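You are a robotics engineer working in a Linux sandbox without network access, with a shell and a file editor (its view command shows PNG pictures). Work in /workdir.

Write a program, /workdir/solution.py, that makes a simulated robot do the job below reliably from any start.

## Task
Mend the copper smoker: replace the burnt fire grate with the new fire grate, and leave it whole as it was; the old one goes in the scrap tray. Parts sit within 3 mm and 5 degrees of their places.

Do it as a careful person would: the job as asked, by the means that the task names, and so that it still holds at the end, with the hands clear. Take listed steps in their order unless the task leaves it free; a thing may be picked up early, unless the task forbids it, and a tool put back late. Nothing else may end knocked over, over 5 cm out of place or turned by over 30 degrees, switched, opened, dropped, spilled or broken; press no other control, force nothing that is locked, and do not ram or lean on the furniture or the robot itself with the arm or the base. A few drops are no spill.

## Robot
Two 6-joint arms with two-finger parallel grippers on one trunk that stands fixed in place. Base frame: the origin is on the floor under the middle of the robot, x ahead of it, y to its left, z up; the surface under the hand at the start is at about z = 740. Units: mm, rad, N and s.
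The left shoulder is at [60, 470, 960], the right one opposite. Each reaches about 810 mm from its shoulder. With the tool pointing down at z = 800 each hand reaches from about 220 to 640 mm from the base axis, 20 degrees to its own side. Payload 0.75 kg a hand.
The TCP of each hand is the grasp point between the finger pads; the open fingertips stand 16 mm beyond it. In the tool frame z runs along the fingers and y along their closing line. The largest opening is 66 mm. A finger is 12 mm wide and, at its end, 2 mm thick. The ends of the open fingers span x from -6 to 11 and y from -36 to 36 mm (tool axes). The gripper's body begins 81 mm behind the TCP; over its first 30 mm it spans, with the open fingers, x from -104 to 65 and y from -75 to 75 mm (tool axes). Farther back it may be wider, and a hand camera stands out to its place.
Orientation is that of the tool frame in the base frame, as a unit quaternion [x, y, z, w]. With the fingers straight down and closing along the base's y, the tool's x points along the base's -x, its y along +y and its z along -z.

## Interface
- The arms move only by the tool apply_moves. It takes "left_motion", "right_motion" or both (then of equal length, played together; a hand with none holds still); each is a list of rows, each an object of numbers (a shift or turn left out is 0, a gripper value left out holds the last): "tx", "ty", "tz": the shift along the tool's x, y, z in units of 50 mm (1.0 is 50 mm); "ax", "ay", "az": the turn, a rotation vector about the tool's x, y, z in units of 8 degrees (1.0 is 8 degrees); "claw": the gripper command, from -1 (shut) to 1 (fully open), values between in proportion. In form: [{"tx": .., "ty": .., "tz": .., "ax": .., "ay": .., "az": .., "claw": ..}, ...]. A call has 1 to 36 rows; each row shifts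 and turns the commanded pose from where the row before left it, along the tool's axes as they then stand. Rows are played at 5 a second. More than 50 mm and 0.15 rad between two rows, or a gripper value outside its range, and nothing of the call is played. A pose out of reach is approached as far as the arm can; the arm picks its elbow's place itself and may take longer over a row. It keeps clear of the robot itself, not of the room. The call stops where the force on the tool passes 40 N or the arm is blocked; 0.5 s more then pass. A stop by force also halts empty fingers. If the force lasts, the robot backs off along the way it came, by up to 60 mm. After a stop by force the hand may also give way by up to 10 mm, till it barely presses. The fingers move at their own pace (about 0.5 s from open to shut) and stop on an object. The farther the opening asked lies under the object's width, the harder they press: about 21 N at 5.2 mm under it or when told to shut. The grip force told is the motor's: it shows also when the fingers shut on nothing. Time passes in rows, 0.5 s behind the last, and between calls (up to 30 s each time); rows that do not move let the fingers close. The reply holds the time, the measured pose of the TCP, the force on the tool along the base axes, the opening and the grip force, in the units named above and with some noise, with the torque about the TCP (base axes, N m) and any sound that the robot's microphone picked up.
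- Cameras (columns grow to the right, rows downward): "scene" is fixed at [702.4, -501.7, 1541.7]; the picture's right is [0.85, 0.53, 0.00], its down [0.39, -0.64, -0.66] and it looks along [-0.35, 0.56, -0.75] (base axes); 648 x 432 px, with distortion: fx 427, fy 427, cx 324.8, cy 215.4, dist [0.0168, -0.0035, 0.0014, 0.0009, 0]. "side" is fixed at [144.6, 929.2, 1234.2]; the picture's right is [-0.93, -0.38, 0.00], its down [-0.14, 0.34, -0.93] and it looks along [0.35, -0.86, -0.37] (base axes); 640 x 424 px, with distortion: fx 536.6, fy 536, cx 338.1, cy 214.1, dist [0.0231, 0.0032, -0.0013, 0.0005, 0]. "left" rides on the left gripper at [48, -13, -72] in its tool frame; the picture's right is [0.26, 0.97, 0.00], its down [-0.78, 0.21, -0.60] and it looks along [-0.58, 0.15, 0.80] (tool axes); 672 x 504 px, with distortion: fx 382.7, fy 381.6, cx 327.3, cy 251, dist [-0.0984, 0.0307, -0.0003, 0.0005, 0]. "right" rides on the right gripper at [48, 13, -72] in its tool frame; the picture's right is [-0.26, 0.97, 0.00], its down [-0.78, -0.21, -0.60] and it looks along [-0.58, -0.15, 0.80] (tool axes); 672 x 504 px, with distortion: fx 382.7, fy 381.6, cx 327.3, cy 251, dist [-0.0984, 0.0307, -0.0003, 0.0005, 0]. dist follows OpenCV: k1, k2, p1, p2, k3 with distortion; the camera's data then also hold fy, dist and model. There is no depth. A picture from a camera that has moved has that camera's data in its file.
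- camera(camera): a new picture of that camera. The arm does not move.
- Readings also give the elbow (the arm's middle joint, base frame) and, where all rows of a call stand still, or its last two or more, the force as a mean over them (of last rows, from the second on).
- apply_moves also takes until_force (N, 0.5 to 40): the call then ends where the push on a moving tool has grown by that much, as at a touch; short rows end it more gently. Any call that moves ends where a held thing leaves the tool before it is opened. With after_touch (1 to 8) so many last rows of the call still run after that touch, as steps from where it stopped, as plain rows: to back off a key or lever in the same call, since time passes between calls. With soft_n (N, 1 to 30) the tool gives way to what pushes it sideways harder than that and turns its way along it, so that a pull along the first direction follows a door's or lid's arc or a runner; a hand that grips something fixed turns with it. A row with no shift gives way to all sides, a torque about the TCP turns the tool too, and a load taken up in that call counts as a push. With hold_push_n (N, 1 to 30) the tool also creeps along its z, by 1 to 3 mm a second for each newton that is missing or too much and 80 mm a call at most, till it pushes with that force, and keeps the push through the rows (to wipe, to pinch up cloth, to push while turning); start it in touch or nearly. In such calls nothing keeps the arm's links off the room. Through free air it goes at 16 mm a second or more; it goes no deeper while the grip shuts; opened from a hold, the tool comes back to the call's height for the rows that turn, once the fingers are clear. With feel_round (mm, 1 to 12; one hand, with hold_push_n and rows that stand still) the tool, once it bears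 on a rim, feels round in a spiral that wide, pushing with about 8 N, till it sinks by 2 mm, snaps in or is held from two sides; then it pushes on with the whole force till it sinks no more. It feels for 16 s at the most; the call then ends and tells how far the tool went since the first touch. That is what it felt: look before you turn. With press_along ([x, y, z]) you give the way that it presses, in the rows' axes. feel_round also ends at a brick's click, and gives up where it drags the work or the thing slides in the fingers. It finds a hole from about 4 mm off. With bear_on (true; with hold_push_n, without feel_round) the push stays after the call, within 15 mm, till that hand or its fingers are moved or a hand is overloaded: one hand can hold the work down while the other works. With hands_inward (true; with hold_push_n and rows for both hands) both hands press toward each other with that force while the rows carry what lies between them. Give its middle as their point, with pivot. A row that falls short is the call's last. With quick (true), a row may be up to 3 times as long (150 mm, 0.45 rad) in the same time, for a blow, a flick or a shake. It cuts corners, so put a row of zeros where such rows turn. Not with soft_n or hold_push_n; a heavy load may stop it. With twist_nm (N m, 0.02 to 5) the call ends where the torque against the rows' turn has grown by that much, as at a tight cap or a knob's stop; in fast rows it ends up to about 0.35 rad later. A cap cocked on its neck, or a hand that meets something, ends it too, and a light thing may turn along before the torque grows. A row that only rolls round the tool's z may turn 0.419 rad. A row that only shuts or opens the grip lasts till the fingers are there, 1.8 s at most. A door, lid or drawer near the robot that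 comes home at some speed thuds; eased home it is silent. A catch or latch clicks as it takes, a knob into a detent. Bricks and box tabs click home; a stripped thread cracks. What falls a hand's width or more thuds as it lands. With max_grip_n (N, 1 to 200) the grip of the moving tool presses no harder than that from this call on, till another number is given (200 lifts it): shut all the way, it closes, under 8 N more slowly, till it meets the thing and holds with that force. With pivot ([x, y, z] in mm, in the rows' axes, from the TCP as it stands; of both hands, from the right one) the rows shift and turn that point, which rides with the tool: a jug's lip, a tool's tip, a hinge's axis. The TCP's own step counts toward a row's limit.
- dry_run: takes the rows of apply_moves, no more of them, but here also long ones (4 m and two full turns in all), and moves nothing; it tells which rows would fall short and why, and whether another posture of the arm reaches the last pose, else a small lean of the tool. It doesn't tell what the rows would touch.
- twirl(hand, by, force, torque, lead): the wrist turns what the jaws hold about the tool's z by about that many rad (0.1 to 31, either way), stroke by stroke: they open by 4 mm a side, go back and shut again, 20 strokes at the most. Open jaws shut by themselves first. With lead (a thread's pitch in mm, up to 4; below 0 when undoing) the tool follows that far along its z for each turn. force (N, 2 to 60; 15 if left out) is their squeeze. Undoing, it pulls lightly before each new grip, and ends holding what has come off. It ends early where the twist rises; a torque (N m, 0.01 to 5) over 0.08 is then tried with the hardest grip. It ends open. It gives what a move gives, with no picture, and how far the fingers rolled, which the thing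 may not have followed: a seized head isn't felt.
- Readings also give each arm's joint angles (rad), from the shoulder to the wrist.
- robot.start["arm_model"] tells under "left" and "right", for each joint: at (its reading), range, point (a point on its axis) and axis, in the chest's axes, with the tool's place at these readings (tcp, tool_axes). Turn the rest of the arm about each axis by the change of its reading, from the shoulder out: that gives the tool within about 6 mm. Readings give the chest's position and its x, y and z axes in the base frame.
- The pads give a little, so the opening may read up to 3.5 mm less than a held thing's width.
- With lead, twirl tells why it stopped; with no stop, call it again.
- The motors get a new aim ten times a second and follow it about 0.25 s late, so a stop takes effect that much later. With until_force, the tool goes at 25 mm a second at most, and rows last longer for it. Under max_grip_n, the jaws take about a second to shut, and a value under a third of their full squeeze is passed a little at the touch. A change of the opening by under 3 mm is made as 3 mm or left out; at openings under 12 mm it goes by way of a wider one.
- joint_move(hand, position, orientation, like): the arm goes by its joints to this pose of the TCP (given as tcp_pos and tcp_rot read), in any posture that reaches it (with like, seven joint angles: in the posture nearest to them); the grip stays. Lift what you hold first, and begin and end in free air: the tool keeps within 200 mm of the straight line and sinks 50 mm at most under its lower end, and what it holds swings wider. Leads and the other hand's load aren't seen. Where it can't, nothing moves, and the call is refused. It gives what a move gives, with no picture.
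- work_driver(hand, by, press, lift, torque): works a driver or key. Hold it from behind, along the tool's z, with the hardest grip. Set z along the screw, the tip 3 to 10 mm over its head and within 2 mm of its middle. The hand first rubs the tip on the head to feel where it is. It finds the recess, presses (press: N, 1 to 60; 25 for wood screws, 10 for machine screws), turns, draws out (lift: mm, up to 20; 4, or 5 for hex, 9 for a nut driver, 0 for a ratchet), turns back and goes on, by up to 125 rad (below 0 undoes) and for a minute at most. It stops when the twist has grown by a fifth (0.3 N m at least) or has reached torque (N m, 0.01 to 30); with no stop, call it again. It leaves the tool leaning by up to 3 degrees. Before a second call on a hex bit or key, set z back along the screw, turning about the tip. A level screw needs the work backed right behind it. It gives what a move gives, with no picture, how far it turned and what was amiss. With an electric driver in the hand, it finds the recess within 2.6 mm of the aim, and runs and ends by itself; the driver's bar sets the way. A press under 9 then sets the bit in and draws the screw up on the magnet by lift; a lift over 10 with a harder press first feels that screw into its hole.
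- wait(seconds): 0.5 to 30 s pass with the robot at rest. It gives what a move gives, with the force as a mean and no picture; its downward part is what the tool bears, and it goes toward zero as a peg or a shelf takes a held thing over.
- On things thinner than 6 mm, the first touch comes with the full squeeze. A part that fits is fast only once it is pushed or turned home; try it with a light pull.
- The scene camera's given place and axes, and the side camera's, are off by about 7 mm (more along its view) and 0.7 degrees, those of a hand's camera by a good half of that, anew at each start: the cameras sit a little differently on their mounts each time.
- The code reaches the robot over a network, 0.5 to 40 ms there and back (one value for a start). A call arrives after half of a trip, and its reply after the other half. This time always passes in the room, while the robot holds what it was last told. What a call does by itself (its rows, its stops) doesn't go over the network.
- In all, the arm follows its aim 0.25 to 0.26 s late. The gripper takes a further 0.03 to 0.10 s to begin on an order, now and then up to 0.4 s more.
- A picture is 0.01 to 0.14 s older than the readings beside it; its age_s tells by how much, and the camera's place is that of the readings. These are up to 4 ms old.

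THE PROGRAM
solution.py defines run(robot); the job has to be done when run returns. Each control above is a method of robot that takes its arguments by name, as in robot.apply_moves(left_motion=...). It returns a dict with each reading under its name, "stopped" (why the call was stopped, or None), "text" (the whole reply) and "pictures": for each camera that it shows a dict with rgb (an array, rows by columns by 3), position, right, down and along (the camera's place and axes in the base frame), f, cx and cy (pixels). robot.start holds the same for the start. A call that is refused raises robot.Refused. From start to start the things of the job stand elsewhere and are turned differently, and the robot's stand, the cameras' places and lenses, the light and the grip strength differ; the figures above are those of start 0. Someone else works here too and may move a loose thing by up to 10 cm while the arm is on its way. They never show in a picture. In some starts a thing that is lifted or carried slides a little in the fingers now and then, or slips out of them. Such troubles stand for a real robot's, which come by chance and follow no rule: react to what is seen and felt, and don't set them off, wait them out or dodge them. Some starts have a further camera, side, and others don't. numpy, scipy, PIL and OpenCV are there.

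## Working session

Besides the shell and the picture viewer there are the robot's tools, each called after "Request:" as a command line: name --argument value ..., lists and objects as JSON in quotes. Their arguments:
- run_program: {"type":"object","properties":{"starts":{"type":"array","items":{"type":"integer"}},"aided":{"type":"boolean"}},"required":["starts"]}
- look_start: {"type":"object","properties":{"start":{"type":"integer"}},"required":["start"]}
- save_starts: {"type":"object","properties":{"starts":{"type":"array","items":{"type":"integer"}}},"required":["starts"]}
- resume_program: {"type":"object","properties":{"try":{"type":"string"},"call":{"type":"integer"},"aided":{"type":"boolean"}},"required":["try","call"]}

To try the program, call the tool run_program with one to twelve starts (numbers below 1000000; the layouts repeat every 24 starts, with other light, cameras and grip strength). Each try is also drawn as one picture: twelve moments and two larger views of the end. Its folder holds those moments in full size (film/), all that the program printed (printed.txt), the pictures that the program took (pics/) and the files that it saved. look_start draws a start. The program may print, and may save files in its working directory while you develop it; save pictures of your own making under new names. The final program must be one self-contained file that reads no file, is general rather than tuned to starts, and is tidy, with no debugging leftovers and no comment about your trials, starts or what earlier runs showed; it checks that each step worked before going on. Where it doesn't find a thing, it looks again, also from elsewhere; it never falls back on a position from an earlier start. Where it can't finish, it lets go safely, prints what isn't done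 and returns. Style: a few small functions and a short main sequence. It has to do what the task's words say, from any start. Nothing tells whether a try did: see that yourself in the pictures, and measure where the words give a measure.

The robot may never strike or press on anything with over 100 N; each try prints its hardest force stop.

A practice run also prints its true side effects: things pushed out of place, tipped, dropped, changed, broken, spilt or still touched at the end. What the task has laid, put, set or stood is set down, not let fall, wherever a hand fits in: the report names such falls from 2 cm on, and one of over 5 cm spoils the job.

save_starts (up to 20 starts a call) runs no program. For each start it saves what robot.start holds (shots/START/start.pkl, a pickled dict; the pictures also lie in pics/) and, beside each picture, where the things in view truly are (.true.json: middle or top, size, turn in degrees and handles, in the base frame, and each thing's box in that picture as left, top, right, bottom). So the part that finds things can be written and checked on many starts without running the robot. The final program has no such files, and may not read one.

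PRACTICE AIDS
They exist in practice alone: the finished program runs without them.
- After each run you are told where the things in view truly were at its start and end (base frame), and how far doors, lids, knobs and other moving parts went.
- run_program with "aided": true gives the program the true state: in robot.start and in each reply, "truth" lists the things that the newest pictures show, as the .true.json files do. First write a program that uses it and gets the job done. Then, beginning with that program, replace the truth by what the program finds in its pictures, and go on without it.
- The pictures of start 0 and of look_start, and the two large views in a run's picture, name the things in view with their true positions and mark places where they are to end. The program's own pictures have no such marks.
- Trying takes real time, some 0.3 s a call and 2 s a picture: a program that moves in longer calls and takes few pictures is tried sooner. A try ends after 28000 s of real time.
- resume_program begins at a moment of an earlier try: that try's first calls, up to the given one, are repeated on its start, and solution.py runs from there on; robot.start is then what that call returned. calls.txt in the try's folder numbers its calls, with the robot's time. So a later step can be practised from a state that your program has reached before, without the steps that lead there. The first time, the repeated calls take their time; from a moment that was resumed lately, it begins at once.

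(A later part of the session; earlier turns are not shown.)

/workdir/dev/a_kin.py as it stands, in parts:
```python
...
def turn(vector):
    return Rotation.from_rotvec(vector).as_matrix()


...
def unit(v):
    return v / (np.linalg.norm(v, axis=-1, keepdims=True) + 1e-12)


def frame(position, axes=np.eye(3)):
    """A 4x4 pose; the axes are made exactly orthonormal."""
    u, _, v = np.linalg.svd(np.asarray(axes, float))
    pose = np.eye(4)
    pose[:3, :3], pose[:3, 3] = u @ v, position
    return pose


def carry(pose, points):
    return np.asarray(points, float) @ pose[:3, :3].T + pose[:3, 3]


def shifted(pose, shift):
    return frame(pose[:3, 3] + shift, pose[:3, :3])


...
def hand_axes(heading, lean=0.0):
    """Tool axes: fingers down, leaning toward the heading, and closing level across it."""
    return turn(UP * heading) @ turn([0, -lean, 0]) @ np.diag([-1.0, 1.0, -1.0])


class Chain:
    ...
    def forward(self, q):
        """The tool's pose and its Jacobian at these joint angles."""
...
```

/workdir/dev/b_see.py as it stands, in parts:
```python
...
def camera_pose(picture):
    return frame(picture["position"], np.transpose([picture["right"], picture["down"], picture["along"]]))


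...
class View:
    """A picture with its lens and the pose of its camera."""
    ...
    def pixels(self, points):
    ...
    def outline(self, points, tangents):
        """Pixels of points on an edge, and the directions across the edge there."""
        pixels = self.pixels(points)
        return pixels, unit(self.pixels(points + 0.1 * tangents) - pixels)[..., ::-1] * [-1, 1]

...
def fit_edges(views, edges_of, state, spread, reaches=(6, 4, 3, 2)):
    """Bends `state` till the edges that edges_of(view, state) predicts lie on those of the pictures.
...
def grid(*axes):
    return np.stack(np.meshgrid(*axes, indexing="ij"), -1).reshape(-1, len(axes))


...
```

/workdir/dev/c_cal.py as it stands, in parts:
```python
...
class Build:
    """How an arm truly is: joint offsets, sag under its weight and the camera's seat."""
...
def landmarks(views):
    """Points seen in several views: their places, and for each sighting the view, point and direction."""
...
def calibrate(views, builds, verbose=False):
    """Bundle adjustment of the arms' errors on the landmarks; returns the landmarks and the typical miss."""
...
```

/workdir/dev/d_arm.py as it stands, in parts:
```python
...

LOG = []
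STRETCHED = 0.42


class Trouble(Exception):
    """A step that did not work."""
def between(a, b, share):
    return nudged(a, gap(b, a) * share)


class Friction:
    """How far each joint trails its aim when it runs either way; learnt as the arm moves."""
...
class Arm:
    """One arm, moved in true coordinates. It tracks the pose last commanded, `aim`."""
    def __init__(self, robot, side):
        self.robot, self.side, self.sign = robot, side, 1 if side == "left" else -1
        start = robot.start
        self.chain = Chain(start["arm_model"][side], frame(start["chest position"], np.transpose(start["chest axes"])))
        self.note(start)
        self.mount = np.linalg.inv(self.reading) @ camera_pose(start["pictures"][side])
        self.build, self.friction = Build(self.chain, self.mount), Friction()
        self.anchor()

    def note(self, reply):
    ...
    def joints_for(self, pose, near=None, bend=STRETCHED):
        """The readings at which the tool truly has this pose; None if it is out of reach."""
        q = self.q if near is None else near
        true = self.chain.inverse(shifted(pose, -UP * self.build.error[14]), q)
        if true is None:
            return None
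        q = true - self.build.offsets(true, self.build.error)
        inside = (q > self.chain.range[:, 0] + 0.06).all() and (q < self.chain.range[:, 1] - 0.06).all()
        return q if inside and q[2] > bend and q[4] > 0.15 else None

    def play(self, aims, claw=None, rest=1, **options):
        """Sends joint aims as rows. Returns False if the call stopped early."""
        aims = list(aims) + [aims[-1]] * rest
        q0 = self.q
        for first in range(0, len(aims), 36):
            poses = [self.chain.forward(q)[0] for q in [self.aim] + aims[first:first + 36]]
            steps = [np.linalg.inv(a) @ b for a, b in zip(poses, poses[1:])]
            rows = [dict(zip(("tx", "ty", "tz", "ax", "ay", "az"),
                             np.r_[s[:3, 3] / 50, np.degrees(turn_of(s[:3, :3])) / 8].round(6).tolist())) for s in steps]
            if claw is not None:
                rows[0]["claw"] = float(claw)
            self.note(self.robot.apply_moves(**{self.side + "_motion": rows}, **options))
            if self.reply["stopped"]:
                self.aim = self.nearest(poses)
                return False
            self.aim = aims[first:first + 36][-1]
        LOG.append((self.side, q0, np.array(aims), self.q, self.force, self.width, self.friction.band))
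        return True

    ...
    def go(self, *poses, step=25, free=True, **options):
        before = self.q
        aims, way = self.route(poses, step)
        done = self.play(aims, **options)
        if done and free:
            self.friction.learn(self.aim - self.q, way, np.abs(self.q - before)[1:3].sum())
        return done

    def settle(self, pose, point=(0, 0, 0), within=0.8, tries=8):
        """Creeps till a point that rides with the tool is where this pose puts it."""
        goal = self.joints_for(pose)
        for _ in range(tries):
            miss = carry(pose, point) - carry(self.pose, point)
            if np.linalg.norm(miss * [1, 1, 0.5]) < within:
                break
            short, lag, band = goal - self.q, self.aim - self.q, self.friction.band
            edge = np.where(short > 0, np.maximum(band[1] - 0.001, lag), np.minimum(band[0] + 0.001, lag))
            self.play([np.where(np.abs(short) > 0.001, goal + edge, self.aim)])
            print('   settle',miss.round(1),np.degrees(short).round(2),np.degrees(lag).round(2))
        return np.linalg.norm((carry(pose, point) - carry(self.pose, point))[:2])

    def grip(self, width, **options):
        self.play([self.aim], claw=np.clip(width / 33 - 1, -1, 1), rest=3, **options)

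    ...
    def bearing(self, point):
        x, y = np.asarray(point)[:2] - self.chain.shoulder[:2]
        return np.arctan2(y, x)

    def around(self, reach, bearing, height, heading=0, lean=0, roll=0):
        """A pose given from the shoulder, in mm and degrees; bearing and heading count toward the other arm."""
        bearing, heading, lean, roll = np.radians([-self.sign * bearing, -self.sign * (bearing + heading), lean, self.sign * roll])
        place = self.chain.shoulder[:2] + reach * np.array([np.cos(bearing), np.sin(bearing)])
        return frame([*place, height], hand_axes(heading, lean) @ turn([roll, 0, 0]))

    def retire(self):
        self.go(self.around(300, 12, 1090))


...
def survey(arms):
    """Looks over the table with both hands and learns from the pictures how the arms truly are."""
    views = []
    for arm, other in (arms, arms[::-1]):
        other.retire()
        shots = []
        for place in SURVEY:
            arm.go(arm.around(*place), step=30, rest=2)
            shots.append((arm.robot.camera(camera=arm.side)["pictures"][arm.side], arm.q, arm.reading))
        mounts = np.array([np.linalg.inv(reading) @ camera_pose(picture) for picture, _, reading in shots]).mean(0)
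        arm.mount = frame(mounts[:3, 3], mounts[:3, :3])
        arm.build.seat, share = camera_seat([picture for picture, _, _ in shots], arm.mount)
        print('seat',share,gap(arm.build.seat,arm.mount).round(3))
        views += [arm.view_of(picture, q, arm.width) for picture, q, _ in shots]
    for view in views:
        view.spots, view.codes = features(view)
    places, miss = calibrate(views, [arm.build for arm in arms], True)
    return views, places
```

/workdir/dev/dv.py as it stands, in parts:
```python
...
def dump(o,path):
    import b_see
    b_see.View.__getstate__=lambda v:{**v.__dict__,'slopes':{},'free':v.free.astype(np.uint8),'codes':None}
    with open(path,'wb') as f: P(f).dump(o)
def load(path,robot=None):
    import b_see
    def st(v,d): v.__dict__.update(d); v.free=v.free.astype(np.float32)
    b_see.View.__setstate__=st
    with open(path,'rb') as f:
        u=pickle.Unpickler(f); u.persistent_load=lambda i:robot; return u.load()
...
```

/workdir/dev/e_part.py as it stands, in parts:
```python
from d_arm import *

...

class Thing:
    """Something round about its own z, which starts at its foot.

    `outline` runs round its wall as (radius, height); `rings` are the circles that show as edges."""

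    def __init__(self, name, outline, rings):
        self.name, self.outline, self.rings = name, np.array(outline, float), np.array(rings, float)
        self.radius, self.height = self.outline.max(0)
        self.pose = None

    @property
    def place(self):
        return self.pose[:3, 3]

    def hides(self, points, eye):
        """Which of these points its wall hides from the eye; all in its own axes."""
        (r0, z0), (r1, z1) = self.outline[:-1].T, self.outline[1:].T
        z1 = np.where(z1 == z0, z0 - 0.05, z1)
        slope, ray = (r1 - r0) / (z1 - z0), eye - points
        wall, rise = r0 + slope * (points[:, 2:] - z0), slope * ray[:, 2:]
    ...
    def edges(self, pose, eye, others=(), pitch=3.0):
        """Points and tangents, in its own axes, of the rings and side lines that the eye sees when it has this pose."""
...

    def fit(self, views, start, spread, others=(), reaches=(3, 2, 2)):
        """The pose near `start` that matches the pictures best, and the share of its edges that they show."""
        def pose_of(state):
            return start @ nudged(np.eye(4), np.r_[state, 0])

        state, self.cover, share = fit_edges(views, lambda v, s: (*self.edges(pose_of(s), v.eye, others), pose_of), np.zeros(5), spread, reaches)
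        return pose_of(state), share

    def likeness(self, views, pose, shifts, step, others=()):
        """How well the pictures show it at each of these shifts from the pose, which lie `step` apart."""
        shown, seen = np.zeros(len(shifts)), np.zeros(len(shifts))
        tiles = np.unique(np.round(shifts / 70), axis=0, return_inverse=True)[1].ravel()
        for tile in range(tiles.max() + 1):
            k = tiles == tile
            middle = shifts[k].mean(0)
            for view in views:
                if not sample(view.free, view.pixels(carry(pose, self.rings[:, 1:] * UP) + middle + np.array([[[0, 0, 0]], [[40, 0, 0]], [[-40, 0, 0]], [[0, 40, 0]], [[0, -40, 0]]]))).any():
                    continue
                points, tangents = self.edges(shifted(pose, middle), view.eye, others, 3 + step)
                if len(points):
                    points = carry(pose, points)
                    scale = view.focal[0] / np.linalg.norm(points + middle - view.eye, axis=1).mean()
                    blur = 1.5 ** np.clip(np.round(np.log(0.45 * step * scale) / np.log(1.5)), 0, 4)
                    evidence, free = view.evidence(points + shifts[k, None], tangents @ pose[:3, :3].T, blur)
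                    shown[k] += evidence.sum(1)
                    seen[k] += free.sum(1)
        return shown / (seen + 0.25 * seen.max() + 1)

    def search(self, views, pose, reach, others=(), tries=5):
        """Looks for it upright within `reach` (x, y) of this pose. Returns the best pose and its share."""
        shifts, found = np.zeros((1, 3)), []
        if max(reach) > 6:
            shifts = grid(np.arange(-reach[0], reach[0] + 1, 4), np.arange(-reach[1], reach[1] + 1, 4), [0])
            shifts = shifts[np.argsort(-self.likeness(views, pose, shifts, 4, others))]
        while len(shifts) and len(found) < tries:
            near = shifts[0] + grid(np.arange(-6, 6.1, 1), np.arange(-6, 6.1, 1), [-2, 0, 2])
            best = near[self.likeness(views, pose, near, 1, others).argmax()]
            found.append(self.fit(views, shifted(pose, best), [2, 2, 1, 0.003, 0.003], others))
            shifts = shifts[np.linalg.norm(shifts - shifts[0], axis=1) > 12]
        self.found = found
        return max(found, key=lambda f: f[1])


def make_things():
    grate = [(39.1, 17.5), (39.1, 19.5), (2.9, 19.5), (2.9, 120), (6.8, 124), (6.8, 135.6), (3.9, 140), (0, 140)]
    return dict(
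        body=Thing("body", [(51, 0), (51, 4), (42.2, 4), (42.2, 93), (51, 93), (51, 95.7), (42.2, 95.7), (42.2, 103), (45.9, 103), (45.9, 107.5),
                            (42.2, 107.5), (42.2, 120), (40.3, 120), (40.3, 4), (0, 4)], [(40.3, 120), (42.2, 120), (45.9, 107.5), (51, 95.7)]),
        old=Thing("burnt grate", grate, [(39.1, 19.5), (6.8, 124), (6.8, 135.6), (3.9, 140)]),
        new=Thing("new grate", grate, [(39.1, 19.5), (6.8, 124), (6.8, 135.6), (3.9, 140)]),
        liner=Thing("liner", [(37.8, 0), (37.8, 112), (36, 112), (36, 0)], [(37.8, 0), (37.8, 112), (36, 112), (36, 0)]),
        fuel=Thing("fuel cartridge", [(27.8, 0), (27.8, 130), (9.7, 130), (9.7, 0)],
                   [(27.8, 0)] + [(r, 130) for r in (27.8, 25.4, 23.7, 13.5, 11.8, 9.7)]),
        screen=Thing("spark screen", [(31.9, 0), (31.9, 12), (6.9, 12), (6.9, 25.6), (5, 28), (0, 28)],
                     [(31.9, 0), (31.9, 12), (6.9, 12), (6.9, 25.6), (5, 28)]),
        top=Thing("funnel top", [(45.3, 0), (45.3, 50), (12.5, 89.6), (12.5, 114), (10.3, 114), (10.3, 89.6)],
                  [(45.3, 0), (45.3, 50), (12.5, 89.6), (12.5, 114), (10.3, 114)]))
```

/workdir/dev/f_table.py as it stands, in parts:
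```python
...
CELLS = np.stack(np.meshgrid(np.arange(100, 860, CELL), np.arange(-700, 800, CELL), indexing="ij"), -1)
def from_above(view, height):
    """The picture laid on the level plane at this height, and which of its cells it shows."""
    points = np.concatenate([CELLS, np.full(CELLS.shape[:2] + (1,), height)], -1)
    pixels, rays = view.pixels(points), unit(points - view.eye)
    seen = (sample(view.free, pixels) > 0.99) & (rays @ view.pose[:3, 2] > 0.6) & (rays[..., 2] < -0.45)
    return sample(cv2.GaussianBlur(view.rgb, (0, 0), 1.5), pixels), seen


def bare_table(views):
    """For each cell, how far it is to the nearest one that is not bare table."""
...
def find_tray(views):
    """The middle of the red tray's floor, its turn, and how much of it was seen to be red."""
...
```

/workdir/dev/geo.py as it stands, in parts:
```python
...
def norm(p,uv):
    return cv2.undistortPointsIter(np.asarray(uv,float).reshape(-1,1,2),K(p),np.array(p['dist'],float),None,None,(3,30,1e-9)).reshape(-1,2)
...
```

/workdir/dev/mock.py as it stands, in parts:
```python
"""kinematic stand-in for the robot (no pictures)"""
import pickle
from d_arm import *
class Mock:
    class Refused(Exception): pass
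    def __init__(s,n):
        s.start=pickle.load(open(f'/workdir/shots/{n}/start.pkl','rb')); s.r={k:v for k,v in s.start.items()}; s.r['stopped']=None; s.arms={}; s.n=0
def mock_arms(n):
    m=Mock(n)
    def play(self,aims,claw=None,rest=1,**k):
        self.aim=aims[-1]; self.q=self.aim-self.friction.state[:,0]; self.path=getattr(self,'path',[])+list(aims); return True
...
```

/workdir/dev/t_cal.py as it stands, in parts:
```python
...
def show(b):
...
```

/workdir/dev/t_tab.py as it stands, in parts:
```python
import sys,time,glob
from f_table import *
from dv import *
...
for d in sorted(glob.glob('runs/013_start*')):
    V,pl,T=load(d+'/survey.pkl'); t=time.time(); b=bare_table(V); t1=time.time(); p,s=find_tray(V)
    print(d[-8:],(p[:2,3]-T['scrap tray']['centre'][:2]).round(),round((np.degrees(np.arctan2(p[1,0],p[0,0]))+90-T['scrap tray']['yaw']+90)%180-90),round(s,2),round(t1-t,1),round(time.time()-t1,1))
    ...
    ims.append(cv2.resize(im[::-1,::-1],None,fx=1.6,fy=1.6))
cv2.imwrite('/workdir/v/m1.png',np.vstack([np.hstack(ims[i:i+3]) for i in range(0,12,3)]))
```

```bash
cd /workdir/dev
python3 - <<'E'
import re
s=open('e_part.py').read()
old=s[s.index('class Thing:'):s.index('    @property\n    def place')]
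new='''PAD = np.array([4.0, 0.0, 8.0])
Grip = namedtuple("Grip", "height aside opening width squeeze")


class Thing:
    """Something round about its own z, which starts at its foot.

    `outline` runs round its wall as (radius, height); `rings` are the circles that show as edges.
    `seat` is its foot's height over the smoker's; on the way there it meets something at each of its `gates`."""

    def __init__(self, name, outline, rings, seat=0, gates=(), grip=None):
        self.name, self.outline, self.rings = name, np.array(outline, float), np.array(rings, float)
        self.seat, self.gates, self.grip = seat, gates, grip
        self.radius, self.height = self.outline.max(0)
        self.pose = None

'''
s=s.replace(old,new).replace('from d_arm import *','from collections import namedtuple\nfrom d_arm import *')
old=s[s.index('    def fit(self'):s.index('    def likeness')]
new='''    def fit(self, views, start, spread, others=(), pivot=0):
        """The pose near `start` that matches the pictures best, and the share of its edges that they show."""
        def pose_of(state):
            return start @ tipped(state[:3], np.r_[state[3:], 0], pivot)

        state, _, share = fit_edges(views, lambda v, s: (*self.edges(pose_of(s), v.eye, others), pose_of), np.zeros(5), spread, (3, 2, 2))
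        return pose_of(state), share

'''
s=s.replace(old,new)
old=s[s.index('        self.found = found'):]
new='''        return max(found, key=lambda f: f[1])

    def search_in_hand(self, view, pose, others=()):
        """Its pose between the fingers, where it may have slid or swung from this one, and the share of its edges shown."""
        shifts = grid(np.arange(-9, 9.1, 1.5), [0], np.arange(-12, 6.1, 1.5)) @ pose[:3, :3].T
        swings = [pose @ tipped(0, [0, pitch, 0], self.grip.height) for pitch in np.arange(-0.16, 0.161, 0.02)]
        scores = np.array([self.likeness([view], swing, shifts, 1.5, others) for swing in swings])
        swing, shift = np.unravel_index(scores.argmax(), scores.shape)
        stayed, slid = (self.fit([view], start, [1.5, 1, 1.5, 0.015, 0.015], others, self.grip.height)
                        for start in (pose, shifted(swings[swing], shifts[shift])))
        return slid if slid[1] > stayed[1] + 0.03 else stayed


def tipped(shift, tilt, pivot):
    """A shift, and a tilt about the point of z at this height."""
    return frame(shift + UP * pivot - turn(tilt) @ UP * pivot, turn(tilt))


def make_things():
    """The smoker's body, the burnt grate, the new one, and what stands on a grate from the inside out."""
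    grate = ([(39.1, 17.5), (39.1, 19.5), (2.9, 19.5), (2.9, 120), (6.8, 124), (6.8, 135.6), (3.9, 140), (0, 140)],
             [(39.1, 19.5), (6.8, 124), (6.8, 135.6), (3.9, 140)], 4, (120, 102.5), Grip(130, 0, 32, 12.5, 200))
    return [
        Thing("smoker's body", [(51, 0), (51, 4), (42.2, 4), (42.2, 93), (51, 93), (51, 95.7), (42.2, 95.7), (42.2, 103), (45.9, 103),
                                (45.9, 107.5), (42.2, 107.5), (42.2, 120), (40.3, 120), (40.3, 4), (0, 4)],
              [(40.3, 120), (42.2, 120), (45.9, 107.5), (51, 95.7)]),
        Thing("burnt grate", *grate),
        Thing("new grate", *grate),
        Thing("liner", [(37.8, 0), (37.8, 112), (36, 112), (36, 0)], [(37.8, 0), (37.8, 112), (36, 112), (36, 0)],
              24, (144, 120), Grip(106, 37, 20, 1.5, 15)),
        Thing("fuel cartridge", [(27.8, 0), (27.8, 130), (9.7, 130), (9.7, 0)],
              [(27.8, 0)] + [(r, 130) for r in (27.8, 25.4, 23.7, 13.5, 11.8, 9.7)], 24, (144,), Grip(123, 0, 66, 53, 10)),
        Thing("spark screen", [(31.9, 0), (31.9, 12), (6.9, 12), (6.9, 25.6), (5, 28), (0, 28)],
              [(31.9, 0), (31.9, 12), (6.9, 12), (6.9, 25.6), (5, 28)], 144, (154,), Grip(23, 0, 32, 12.5, 200)),
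        Thing("funnel top", [(45.3, 0), (45.3, 50), (12.5, 89.6), (12.5, 114), (10.3, 114), (10.3, 89.6)],
              [(45.3, 0), (45.3, 50), (12.5, 89.6), (12.5, 114), (10.3, 114)], 108, (172, 120), Grip(102, 0, 46, 23.8, 200))]
'''
s=s.replace(old,new)
open('e_part.py','w').write(s)

s=open('d_arm.py').read()
s=s.replace('''        q = self.q if near is None else near
        true =''','''        if np.linalg.norm(carry(pose, WRIST) - self.chain.shoulder) > 620:
            return None
        q = self.q if near is None else near
        true =''').replace("STRETCHED = 0.42\n","STRETCHED = 0.42\nWRIST = (0, 0, -200)\n")
s=s.replace("            print('   settle',miss.round(1),np.degrees(short).round(2),np.degrees(lag).round(2))\n","")
s=s.replace("        print('seat',share,gap(arm.build.seat,arm.mount).round(3))\n","")
s=s.replace("calibrate(views, [arm.build for arm in arms], True)","calibrate(views, [arm.build for arm in arms])")
s=s.replace("self.friction.band))\n","self.friction.band, self.reply[self.side + '_ft_torque']))  #dbg\n").replace("LOG = []\n","LOG = []  #dbg\n").replace("        q0 = self.q\n","        q0 = self.q  #dbg\n")
s=s.replace('''        self.build, self.friction = Build(self.chain, self.mount), Friction()
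''','''        self.build, self.friction = Build(self.chain, self.mount), Friction()
        self.load, self.hold = None, None
''')
open('d_arm.py','w').write(s)
E
cat > g_plan.py <<'E'
from f_table import *


# ---------------------------------------------------------------- planning

MARGIN = 15
HOVER = 34
LEANS = np.radians([0, 6, 12, 16, 24, 32, 40, 48, 56])
STEEP = 4
BELLOWS = (120, 135)


def level(a, b):
    """The level distance between points."""
    return np.linalg.norm(np.asarray(a)[..., :2] - np.asarray(b)[..., :2], axis=-1)


def hand_hull(arm):
    """Points on the gripper's body, its camera and the roots of its fingers, in the tool's axes."""
    fingers = np.array([(15, 48, -14), (-18, 38, -34), (25, 78, -52), (-26, 78, -52)])
    camera = [52, -13 * arm.sign, -82] + 35 * unit(grid([0, 1], [-1, 0, 1], [0, 1]))
    return np.vstack([grid(np.linspace(-104, 65, 6), np.linspace(-75, 75, 6), [-81]), camera, fingers, fingers * [1, -1, 1]])


def grip_pose(arm, thing, place, heading, lean):
    """The tool's pose when it grips the thing that stands at this place."""
    return frame(place + UP * thing.grip.height, hand_axes(heading, lean)) @ frame(-PAD - [0, thing.grip.aside * arm.sign, 0])


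class Bench:
    """What is known of the table and of what stands on it."""

    def __init__(self, arms, views, landmarks):
        self.arms, self.things = arms, make_things()
        self.body, self.old, self.new, *self.layers = self.things
        self.bare, (self.tray, red) = bare_table(views), find_tray(views)
        top, anywhere = self.layers[-1], frame([460, 50, TABLE])
        self.new.pose, new_share = self.new.search(views[::2], anywhere, (260, 400))
        top.pose, top_share = top.search(views[::2], shifted(anywhere, UP * top.seat), (260, 400))
        for thing in (self.body, self.old, *self.layers):
            thing.pose = frame([*top.place[:2], TABLE + thing.seat])
        marks = landmarks[landmarks[:, 2] > TABLE + 15]
        marks = marks[(np.linalg.norm(marks[:, None] - marks, axis=2) < 30).sum(1) > 3]
        self.marks = marks[(level(marks, top.place) > 135) & (level(marks, self.new.place) > 55) & (level(marks, self.tray[:3, 3]) > 125)]
        self.complete = min(new_share, top_share, red) > 0.5

    def near(self, thing):
        """The other things that may hide it."""
        return [t for t in self.things if t is not thing and level(t.place, thing.place) < 200]

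    def stack(self):
        return [t for t in self.things if level(t.place, self.body.place) < 30 and t not in [arm.load for arm in self.arms]]

    def where(self, thing):
        """Says where a thing stands properly: in the smoker, in the tray or on the table."""
        if thing.pose[2, 2] < np.cos(0.06):
            return None
        if level(thing.place, self.body.place) < 30:
            off = thing.place - self.body.place - UP * thing.seat
            return "smoker" if np.linalg.norm(off * [1, 1, 0.8]) < 2.2 else None
        if (np.abs(carry(np.linalg.inv(self.tray), thing.place)) < [75, 45, 5]).all():
            return "tray"
        return "table" if thing.place[2] < TABLE + 4 else None

    def posts(self, but=None):
        """All obstacles as upright cylinders (x, y, radius, top), except a carried thing."""
        posts = [(*self.body.place[:2], BELLOWS[0], TABLE + BELLOWS[1]), (*self.tray[:2, 3], 115, TABLE + 35)]
        for thing in self.things:
            if thing is not but:
                slack = 0 if thing.pose[2, 2] > 0.99 else thing.radius
                posts += [(*p[:2], r, p[2] + slack) for r, p in zip(thing.outline[:, 0], carry(thing.pose, thing.outline[:, 1:] * UP))]
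        return np.vstack([posts, np.c_[self.marks[:, :2], np.full(len(self.marks), 12), self.marks[:, 2] + 15]])

    def heading(self, arm, thing, place, lean):
        """A heading with which the arm can grip the thing at this place and lift it clear; None if there is none."""
        posts = self.posts(thing)
        posts = posts[level(posts, place) > 45]
        rise = thing.gates[0] - thing.seat + MARGIN if level(place, self.body.place) < 30 else HOVER + 10
        for heading in arm.bearing(place) + np.radians([0, 25, -25, 50, -50]):
            pose = grip_pose(arm, thing, place, heading, lean)
            if clearance(carry(pose, hand_hull(arm)), posts) > MARGIN and all(arm.reaches(shifted(pose, UP * up)) for up in (-10, rise)):
                return heading
        return None

    def lean(self, arm, thing, *places):
        """The least lean that serves the arm at all these places; None if there is none. It is kept small at the smoker."""
        leans = LEANS[:STEEP] if min(level(places, self.body.place)) < 30 else LEANS
        return next((lean for lean in leans if all(self.heading(arm, thing, p, lean) is not None for p in places)), None)

    def spots(self, thing, arms):
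        """Bare places where the thing can stand, the handiest for these arms first."""
        cells, room = CELLS[::5, ::5].reshape(-1, 2), self.bare[::5, ::5].ravel()
        posts = self.posts(thing)
        room = np.minimum(room, (level(cells[:, None], posts) - posts[:, 2]).min(1)) - thing.radius
        away = np.array([level(cells, arm.chain.shoulder) for arm in arms])
        cost = 0.5 * level(cells, thing.place) + np.maximum(away, 330).max(0) - 3 * np.minimum(room, 55)
        fit = np.flatnonzero((room > 15) & (away.min(0) > 250) & (away.max(0) < 700))
        return [np.r_[cells[k], TABLE] for k in fit[np.argsort(cost[fit])]]

    def goals(self, thing, target):
        if target == "smoker":
            return [self.body.place + UP * thing.seat]
        return [carry(self.tray, [along, 0, 0]) for along in (0, -30, 30)]

    def plan(self, thing, target, arms=None):
        """Which arm carries the thing next, with what lean, and where to: the target, or a spot on the way."""
        arms = sorted(arms or self.arms, key=lambda arm: level(arm.chain.shoulder, thing.place))
        able = [(self.lean(arm, thing, thing.place), k) for k, arm in enumerate(arms)]
        able = [arms[k] for _, k in sorted(pair for pair in able if pair[0] is not None)]
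        goals = [] if target == "table" else self.goals(thing, target)
        for arm, goal in product(able, goals):
            lean = self.lean(arm, thing, thing.place, goal)
            if lean is not None:
                return arm, lean, goal
        for arm in able:
            second = min(self.arms, key=lambda a: level(a.chain.shoulder, goals[0])) if goals else arm
            for spot in self.spots(thing, (arm, second))[:60]:
                lean = self.lean(arm, thing, thing.place, spot)
                if lean is not None and (not goals or self.lean(second, thing, spot, goals[0]) is not None):
                    return arm, lean, spot
        raise Trouble(f"no arm can carry the {thing.name} to the {target}")


def clearance(points, posts):
    return np.maximum(level(points[:, None], posts) - posts[:, 2], points[:, 2:] - posts[:, 3]).min()


def room_for(bench, arm, *poses):
    """The least clearance of the hand and its load on straight lines through these poses."""
    if arm.load:
        angle = np.arange(12) * np.pi / 6
        ends = carry(arm.hold, np.c_[np.cos(angle), np.sin(angle), 0 * angle] * arm.load.radius)
    else:
        ends = grid([4], [-36, -12, 12, 36], [16])
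    points, posts = np.vstack([hand_hull(arm), ends]), bench.posts(arm.load)
    line = [between(a, b, s) for a, b in zip(poses, poses[1:]) for s in np.linspace(0, 1, int(np.linalg.norm(gap(a, b)[:3]) / 15) + 3)]
    return min(min(clearance(p, posts), p[:, 2].min() - TABLE) for p in (carry(pose, points) for pose in line or poses))


def drawn_in(arm, pose):
    """The pose, drawn toward the shoulder as far as is needed to reach it."""
    inward = unit((arm.chain.shoulder - pose[:3, 3]) * [1, 1, 0])
    return next((p for p in (shifted(pose, inward * d) for d in (*range(0, 300, 15), -30, -60)) if arm.reaches(p)), None)


def freed(bench, arm, pose):
    """The nearest pose, higher or closer, that is in reach and clear of everything."""
    for up in range(0, 300, 15):
        near = drawn_in(arm, shifted(pose, UP * up))
        if near is not None and room_for(bench, arm, near) > MARGIN:
            return near
    raise Trouble(f"the {arm.side} hand has no room near {pose[:3, 3].round()}")


def travel(bench, arm, goal, **options):
    """Goes up, over and down to the goal, as low as the obstacles allow."""
    start = arm.pose
    first, last = (min(MARGIN, room_for(bench, arm, pose) - 1) for pose in (start, goal))
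    if level(start[:3, 3], goal[:3, 3]) < 130 and room_for(bench, arm, start, goal) > max(min(first, last), 3):
        return arm.go(goal, **options)
    for height in np.arange(max(start[2, 3], goal[2, 3]), 1160, 15):
        up, over = (drawn_in(arm, shifted(pose, UP * (height - pose[2, 3]))) for pose in (start, goal))
        if up is not None and over is not None and all(room_for(bench, arm, a, b) > need for a, b, need in
                                                       ((up, over, MARGIN), (start, up, first), (over, goal, last))):
            return arm.go(up, over, goal, **options)
    raise Trouble(f"the {arm.side} arm has no way to {goal[:3, 3].round()}")
E
python3 - <<'E'
s=open('/workdir/dev/g_plan.py').read()
s=s.replace("from f_table import *","from itertools import product\nfrom f_table import *")
open('/workdir/dev/g_plan.py','w').write(s)
s=open('/workdir/dev/d_arm.py').read()
s=s.replace('''    def play(self, aims''','''    def reaches(self, pose):
        return self.joints_for(pose, self.ready(pose)) is not None

    def ready(self, pose):
        """Joint angles of the usual posture, turned toward this pose."""
        return np.array([self.bearing(pose[:3, 3]) + self.swing, 0.3, 1.3, 0, 1.5, 0])

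    def play(self, aims''')
open('/workdir/dev/d_arm.py','w').write(s)
E
python3 - <<'E'
import sys; sys.path.insert(0,'/workdir/dev')
from mock import *
np.set_printoptions(precision=3,suppress=True)
Arm.swing=0
for a in mock_arms(0):
    print(a.q,a.bearing(a.pose[:3,3]),a.chain.axes.round(2),a.chain.range)
    for pl in ((300,0,900),(450,60,800),(300,-40,1000),(520,80,1000)):
        p=a.around(*pl); print(a.bearing(p[:3,3]),a.joints_for(p))
E
```

```text
[ 0.494  0.203  1.404 -0.     1.549  0.492] -0.49376214187534123 [[ 0.    0.   -1.  ]
 [ 0.47  0.88  0.  ]
 [ 0.47  0.88  0.  ]
 [-0.88  0.47  0.04]
 [ 0.47  0.88 -0.  ]
 [ 0.01 -0.01  1.  ]] [[-3.054  3.054]
 [-1.815  1.222]
 [ 0.035  3.107]
 [-3.054  3.054]
 [-1.833  2.199]
 [-3.054  3.054]]
0.0 [-0.    -0.039  2.181 -0.     1.    -0.001]
-1.0471975511965976 [ 1.047  0.566  1.654 -0.     0.922 -0.001]
0.6981317007977317 [-0.698 -0.172  1.964 -0.     1.35  -0.001]
-1.3962634015954636 [ 1.396  0.614  0.86  -0.     1.668 -0.001]
[0.943 0.472 1.    0.    1.683 0.942] 0.9427870712665521 [[ 0.    0.    1.  ]
 [-0.81  0.59  0.  ]
 [-0.81  0.59  0.  ]
 [ 0.58  0.8   0.1 ]
 [-0.81  0.59  0.  ]
 [-0.01 -0.01 -1.  ]] [[-3.054  3.054]
 [-1.815  1.222]
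 [ 0.035  3.107]
 [-3.054  3.054]
 [-1.833  2.199]
 [-3.054  3.054]]
0.0 [ 0.    -0.039  2.182  0.     1.    -0.001]
1.0471975511965976 [ 1.047  0.566  1.654  0.     0.922 -0.001]
-0.6981317007977317 [-0.698 -0.172  1.964  0.     1.35  -0.001]
1.3962634015954636 [ 1.396  0.614  0.861 -0.     1.668 -0.001]
```

```bash
cd /workdir/dev; python3 - <<'E'
s=open('/workdir/dev/d_arm.py').read()
old=s[s.index('    def reaches(self'):s.index('    def play(self')]
s=s.replace(old,'''    def reaches(self, pose):
        return self.joints_for(pose, np.array([-self.sign * self.bearing(pose[:3, 3]), 0.4, 1.4, 0, 1.2, 0])) is not None

''')
open('/workdir/dev/d_arm.py','w').write(s)
E
cat > t_plan.py <<'E'
import sys,time,glob
from g_plan import *
from dv import *
from mock import mock_arms
ims=[]
for d in sys.argv[1:] or sorted(glob.glob('../runs/013_start*')):
    n=int(d.split('start')[1]); V,pl,T=load(d+'/survey.pkl'); arms=mock_arms(n)
    import os
    if os.path.exists(d+'/bench.pkl'): b=load(d+'/bench.pkl'); b.arms=arms; th=make_things(); [setattr(x,'pose',y.pose) for x,y in zip(th,b.things)]; b.things=th; b.body,b.old,b.new,*b.layers=th
    else: b=Bench(arms,V,pl); b.arms=None; dump(b,d+'/bench.pkl'); b.arms=arms
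    for a in arms: a.retire()
    A=[from_above(v,TABLE) for v in V[::2]]; im=np.ma.median(np.ma.array([a[0] for a in A],mask=[np.repeat(~a[1][...,None],3,2) for a in A]),axis=0).filled(0).astype(np.uint8)[...,::-1].copy()
    im=cv2.resize(im[::-1,::-1],None,fx=2,fy=2); px=lambda p:(int((798-p[1])/2),int((858-p[0])/2))
    for q in b.marks: cv2.circle(im,px(q),1,(255,0,255),-1)
    out=f'{n} {b.complete} '; t0=time.time()
    steps=[(t,'table') for t in b.layers[::-1]]+[(b.old,'tray'),(b.new,'smoker')]+[(t,'smoker') for t in b.layers]
    try:
      for th,target in steps:
        for _ in range(4):
            if b.where(th)==target: break
            arm,lean,goal=b.plan(th,target); out+=f'{th.name[:3]}:{arm.side[0]}{np.degrees(lean):.0f}'
            for a in arms: a is arm or a.retire()
            h0,h1=b.heading(arm,th,th.place,lean),b.heading(arm,th,goal,lean)
            if abs(h0-arm.bearing(th.place))+abs(h1-arm.bearing(goal))>.01: out+='*'
            g=grip_pose(arm,th,th.place,h0,lean); travel(b,arm,shifted(g,UP*HOVER)); arm.go(g)
            arm.load,arm.hold=th,np.linalg.inv(g)@frame(th.place,turn(UP*h0))
            arm.go(shifted(g,UP*(th.gates[0]-th.seat+15 if b.where(th)=='smoker' else 40)))
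            g=grip_pose(arm,th,goal,h1,lean); arm.path=[]; travel(b,arm,shifted(g,UP*(th.gates[0]-th.seat+15 if level(goal,b.body.place)<5 else 45)))
            out+=f'^{max((arm.chain.forward(q)[0]@arm.hold)[2,3] for q in arm.path)-740:.0f} '
            arm.go(g); arm.load=None; th.pose=frame(goal); arm.go(shifted(g,UP*HOVER))
            cv2.circle(im,px(goal),int(th.radius/2),(0,255,0) if arm.side=='left' else (0,0,255),1); 
            if level(goal,b.body.place)>5: cv2.putText(im,th.name[:3],(px(goal)[0]-12,px(goal)[1]+4),0,.4,(255,0,0))
    except Trouble as e: out+=' TROUBLE '+str(e)
    print(out,round(time.time()-t0,1),flush=True); ims.append(im[20:370,20:660])
ims+=[ims[0]*0]*(-len(ims)%3)
cv2.imwrite('/workdir/v/m1.png',np.vstack([np.hstack(ims[i:i+3]) for i in range(0,len(ims),3)]))
E
OMP_NUM_THREADS=2 python3 t_plan.py
```

```text
0 True fun:l0^202 spa:l0^184 fue:l0^174 lin:l0*^174 bur:l0^165 bur:r0^64  TROUBLE no arm can carry the new grate to the smoker 1.5
1 True fun:l0^202 spa:l0^184 fue:l0^174 lin:l0^174 bur:l0^165 bur:r0^64 new:l0^165 lin:l0^174 fue:l0^174 spa:l0^184 fun:l0^187  1.5
10 True fun:l12^202 spa:l6^184 fue:l12^174 lin:l6*^174 bur:l12^165 bur:r0^169 new:l12^165 lin:l6*^174 fue:l12^174 spa:l6^184 fun:l12^202  2.5
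13 True fun:l0^202 spa:l0^184 fue:l0^174 lin:l0*^174 bur:l0^165 bur:r0^64 new:l0^165 lin:l0*^174 fue:l0^174 spa:l0^184 fun:l0^187  3.7
15 True fun:l6^202 spa:l0^184 fue:l6^174 lin:l0^174 bur:l16^165 bur:r0^64 new:r0^45 new:l16^165 lin:l0^174 fue:l6^174 spa:l0^184 fun:l6^187  3.1
17 True fun:l0^202 spa:l0*^184 fue:l0^174 lin:l0^174 bur:l16 TROUBLE the left arm has no way to [501.  19. 924.] 0.9
18 True fun:l0^202 spa:l0^184 fue:l0^174 lin:l0^174 bur:l12^165 new:l32^165 new:l0^165 lin:l0^174 fue:l0^174 spa:l0^184 fun:l0^187  1.6
2 True fun:l0^202 spa:l0^184 fue:l0^174 lin:l0*^174 bur:l0^165 bur:r0^64 new:l6^165 lin:l0*^174 fue:l0^159 spa:l0^184 fun:l0^187  1.4
22 True fun:l0^202 spa:l0^184 fue:l0^174 lin:l0^174 bur:l0 TROUBLE the left arm has no way to [282. -24. 923.] 1.7
23 True fun:l6^202 spa:l0^184 fue:l0*^174 lin:l0^174 bur:l16^165 bur:r0^64 new:r0^45 new:l16^165 lin:l0^174 fue:l0*^174 spa:l0^184 fun:l6^187  3.0
5 True fun:l0^202 spa:l0^184 fue:l0^174 lin:l0^174 bur:l0^180 bur:r0^64 new:l0^165 lin:l0^174 fue:l0^174 spa:l0^184 fun:l0^187  1.4
9 True fun:l6^202 spa:l16*^184 fue:l0*^174 lin:l0*^174 bur:l0^165 bur:r0^154 new:r0^45 new:l0^165 lin:l0*^174 fue:l0*^174 spa:l16*^184 fun:l6^202  2.4
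```

View /workdir/v/m1.png

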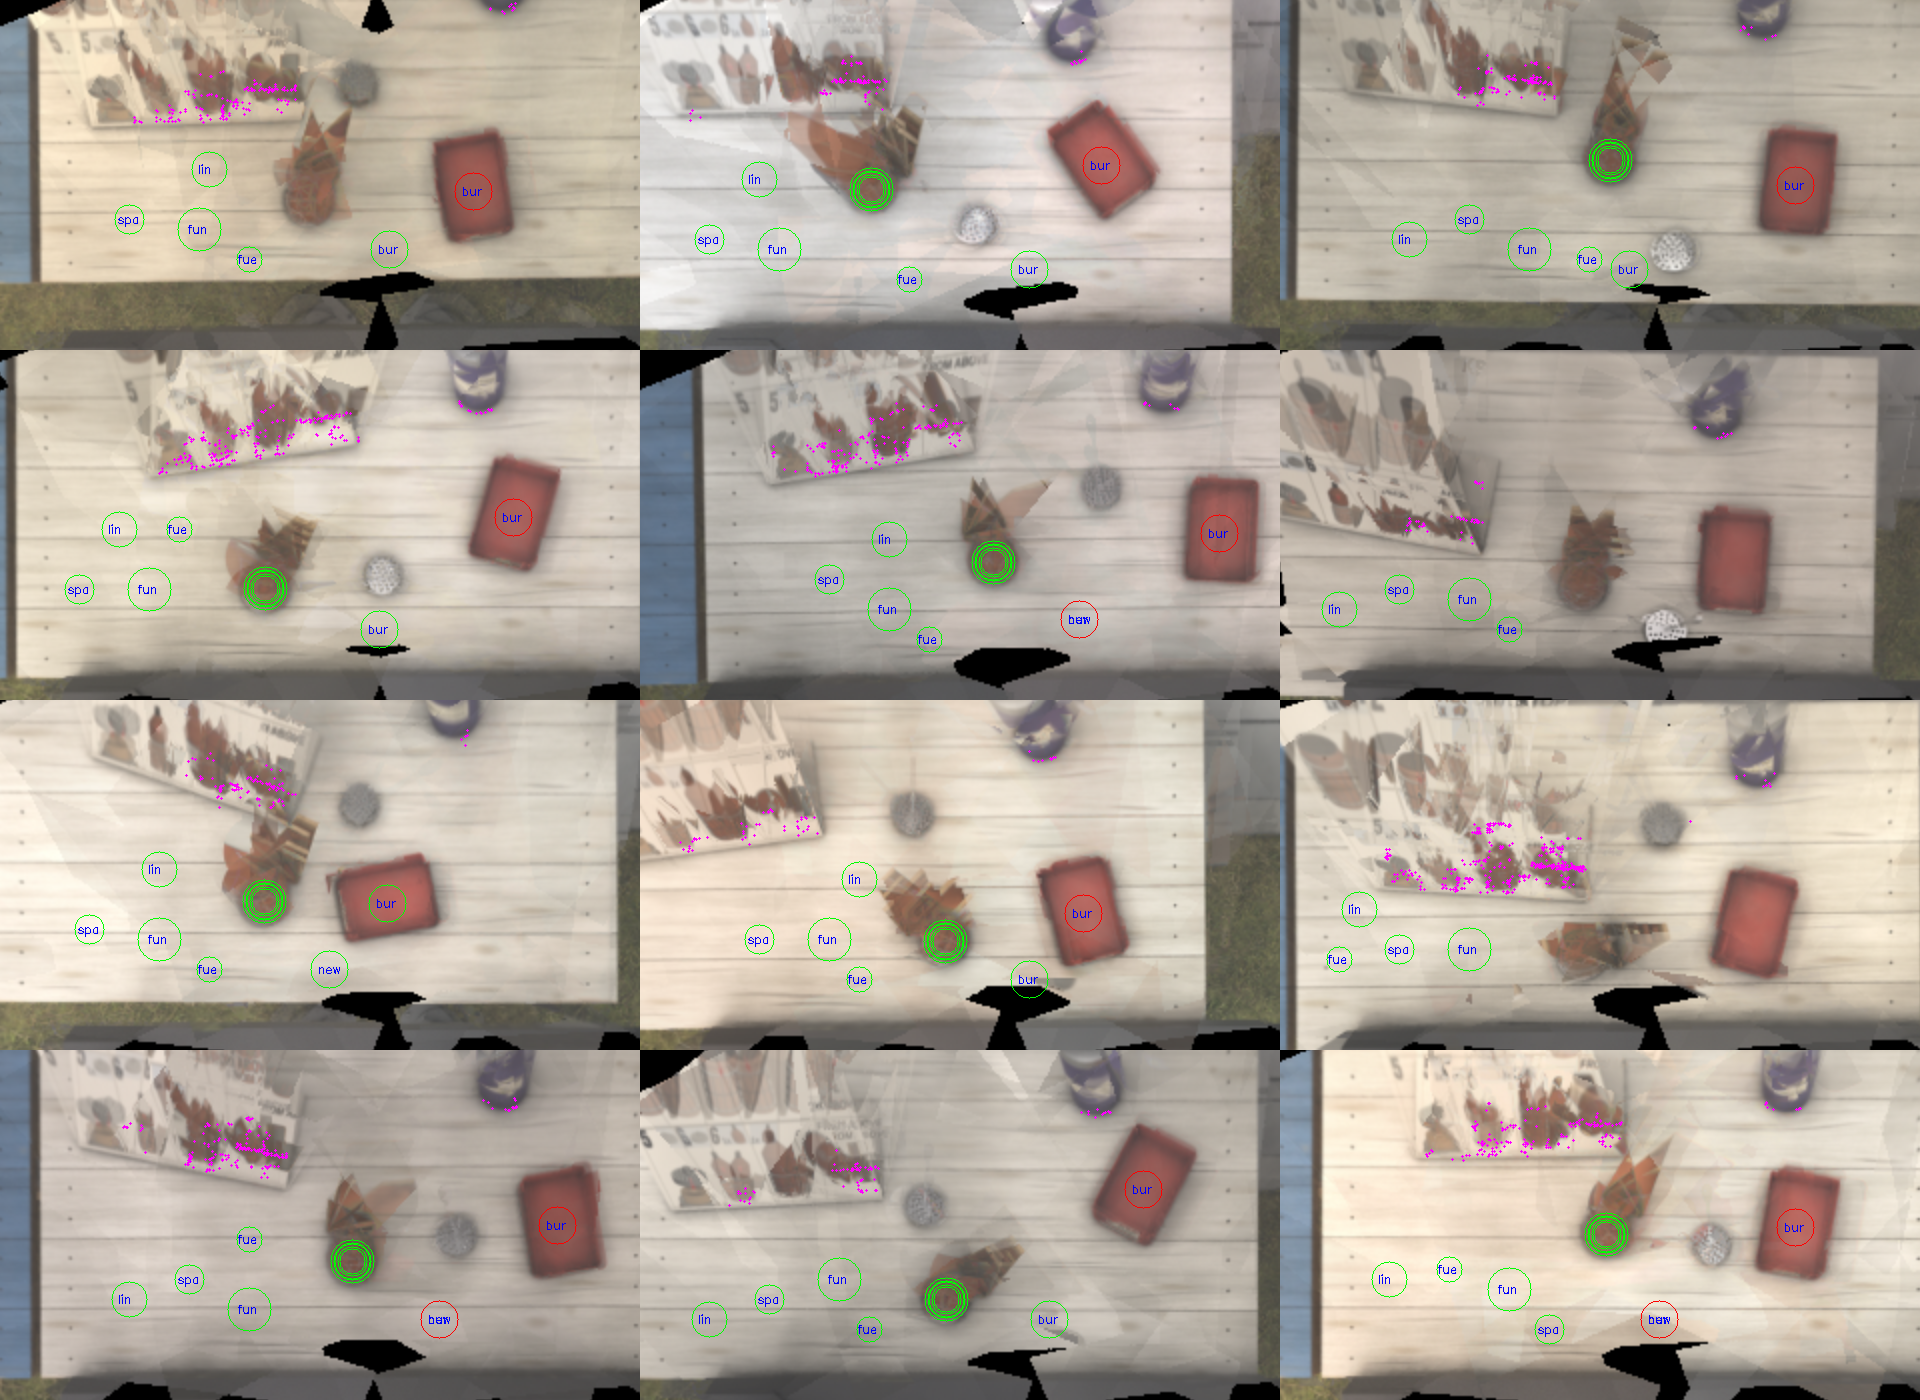

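```bash
cd /workdir; python3 - <<'E'
import sys; sys.path.insert(0,'dev')
from g_plan import *
from dv import *
from mock import mock_arms
import pickle
b=load('runs/013_start0/bench.pkl'); b.arms=arms=mock_arms(0); L,R=arms
th=b.new; posts=b.posts(th); posts=posts[level(posts,th.place)>45]
for lean in LEANS[5:]:
  for h in (0,25,-25):
    p=grip_pose(L,th,th.place,L.bearing(th.place)+np.radians(h),lean); pts=carry(p,hand_hull(L))
    G=np.maximum(level(pts[:,None], posts) - posts[:, 2], pts[:, 2:] - posts[:, 3]); i,j=np.unravel_index(G.argmin(),G.shape)
    print(np.degrees(lean),h,G.min().round(),hand_hull(L)[i],pts[i],posts[j],[L.reaches(shifted(p,UP*u)) for u in (-10,44)])
s=pickle.load(open('shots/0/start.pkl','rb'))
ims=[]
for k in ('scene','side'):
    v=View(s['pictures'][k],camera_pose(s['pictures'][k])); im=cv2.resize(v.rgb[...,::-1],None,fx=1.5,fy=1.5)
    for z,c in ((740,(0,255,0)),(800,(255,0,0)),(860,(0,0,255))):
        for x in (100,150,200):
            for p in v.pixels(np.array([[x,y,z] for y in range(-600,601,20)],float)): cv2.circle(im,tuple(np.int32(p*1.5)),1,c,-1)
    ims.append(im[:630,:960])
cv2.imwrite('v/m1.png',np.hstack(ims))
E
```

```text
32.0 0 27.0 [ 72.21 -33.21 -61.79] [542.07  70.58 893.08] [413.14 140.99 120.   875.  ] [False, False]
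32.0 25 27.0 [ 87. -13. -82.] [519.71  51.72 902.38] [413.14 140.99 120.   875.  ] [False, False]
32.0 -25 32.0 [ 65.  45. -81.] [630.56 149.08 913.19] [646.99 167.8   12.   881.68] [False, False]
40.0 0 11.0 [ 87. -13. -82.] [532.76 102.67 885.63] [413.14 140.99 120.   875.  ] [True, True]
40.0 25 16.0 [ 87. -13. -82.] [516.42  52.39 885.63] [413.14 140.99 120.   875.  ] [False, False]
40.0 -25 17.0 [ 65.  45. -81.] [628.16 153.51 899.  ] [646.99 167.8   12.   881.68] [False, False]
48.00000000000001 0 5.0 [ 87. -13. -82.] [531.97 103.26 868.58] [413.14 140.99 120.   875.  ] [True, True]
48.00000000000001 25 12.0 [ 76.75  11.75 -82.  ] [527.16  75.45 876.19] [413.14 140.99 120.   875.  ] [True, True]
48.00000000000001 -25 3.0 [ 65.  75. -81.] [653.12 170.43 884.26] [646.99 167.8   12.   881.68] [True, True]
56.0 0 6.0 [ 87. -13. -82.] [533.09 102.43 851.55] [413.14 140.99 120.   875.  ] [True, True]
56.0 25 12.0 [ 76.75  11.75 -82.  ] [527.42  75.4  860.05] [413.14 140.99 120.   875.  ] [True, True]
56.0 -25 -5.0 [ 65.  75. -81.] [652.67 171.26 869.23] [646.99 167.8   12.   881.68] [True, True]
```

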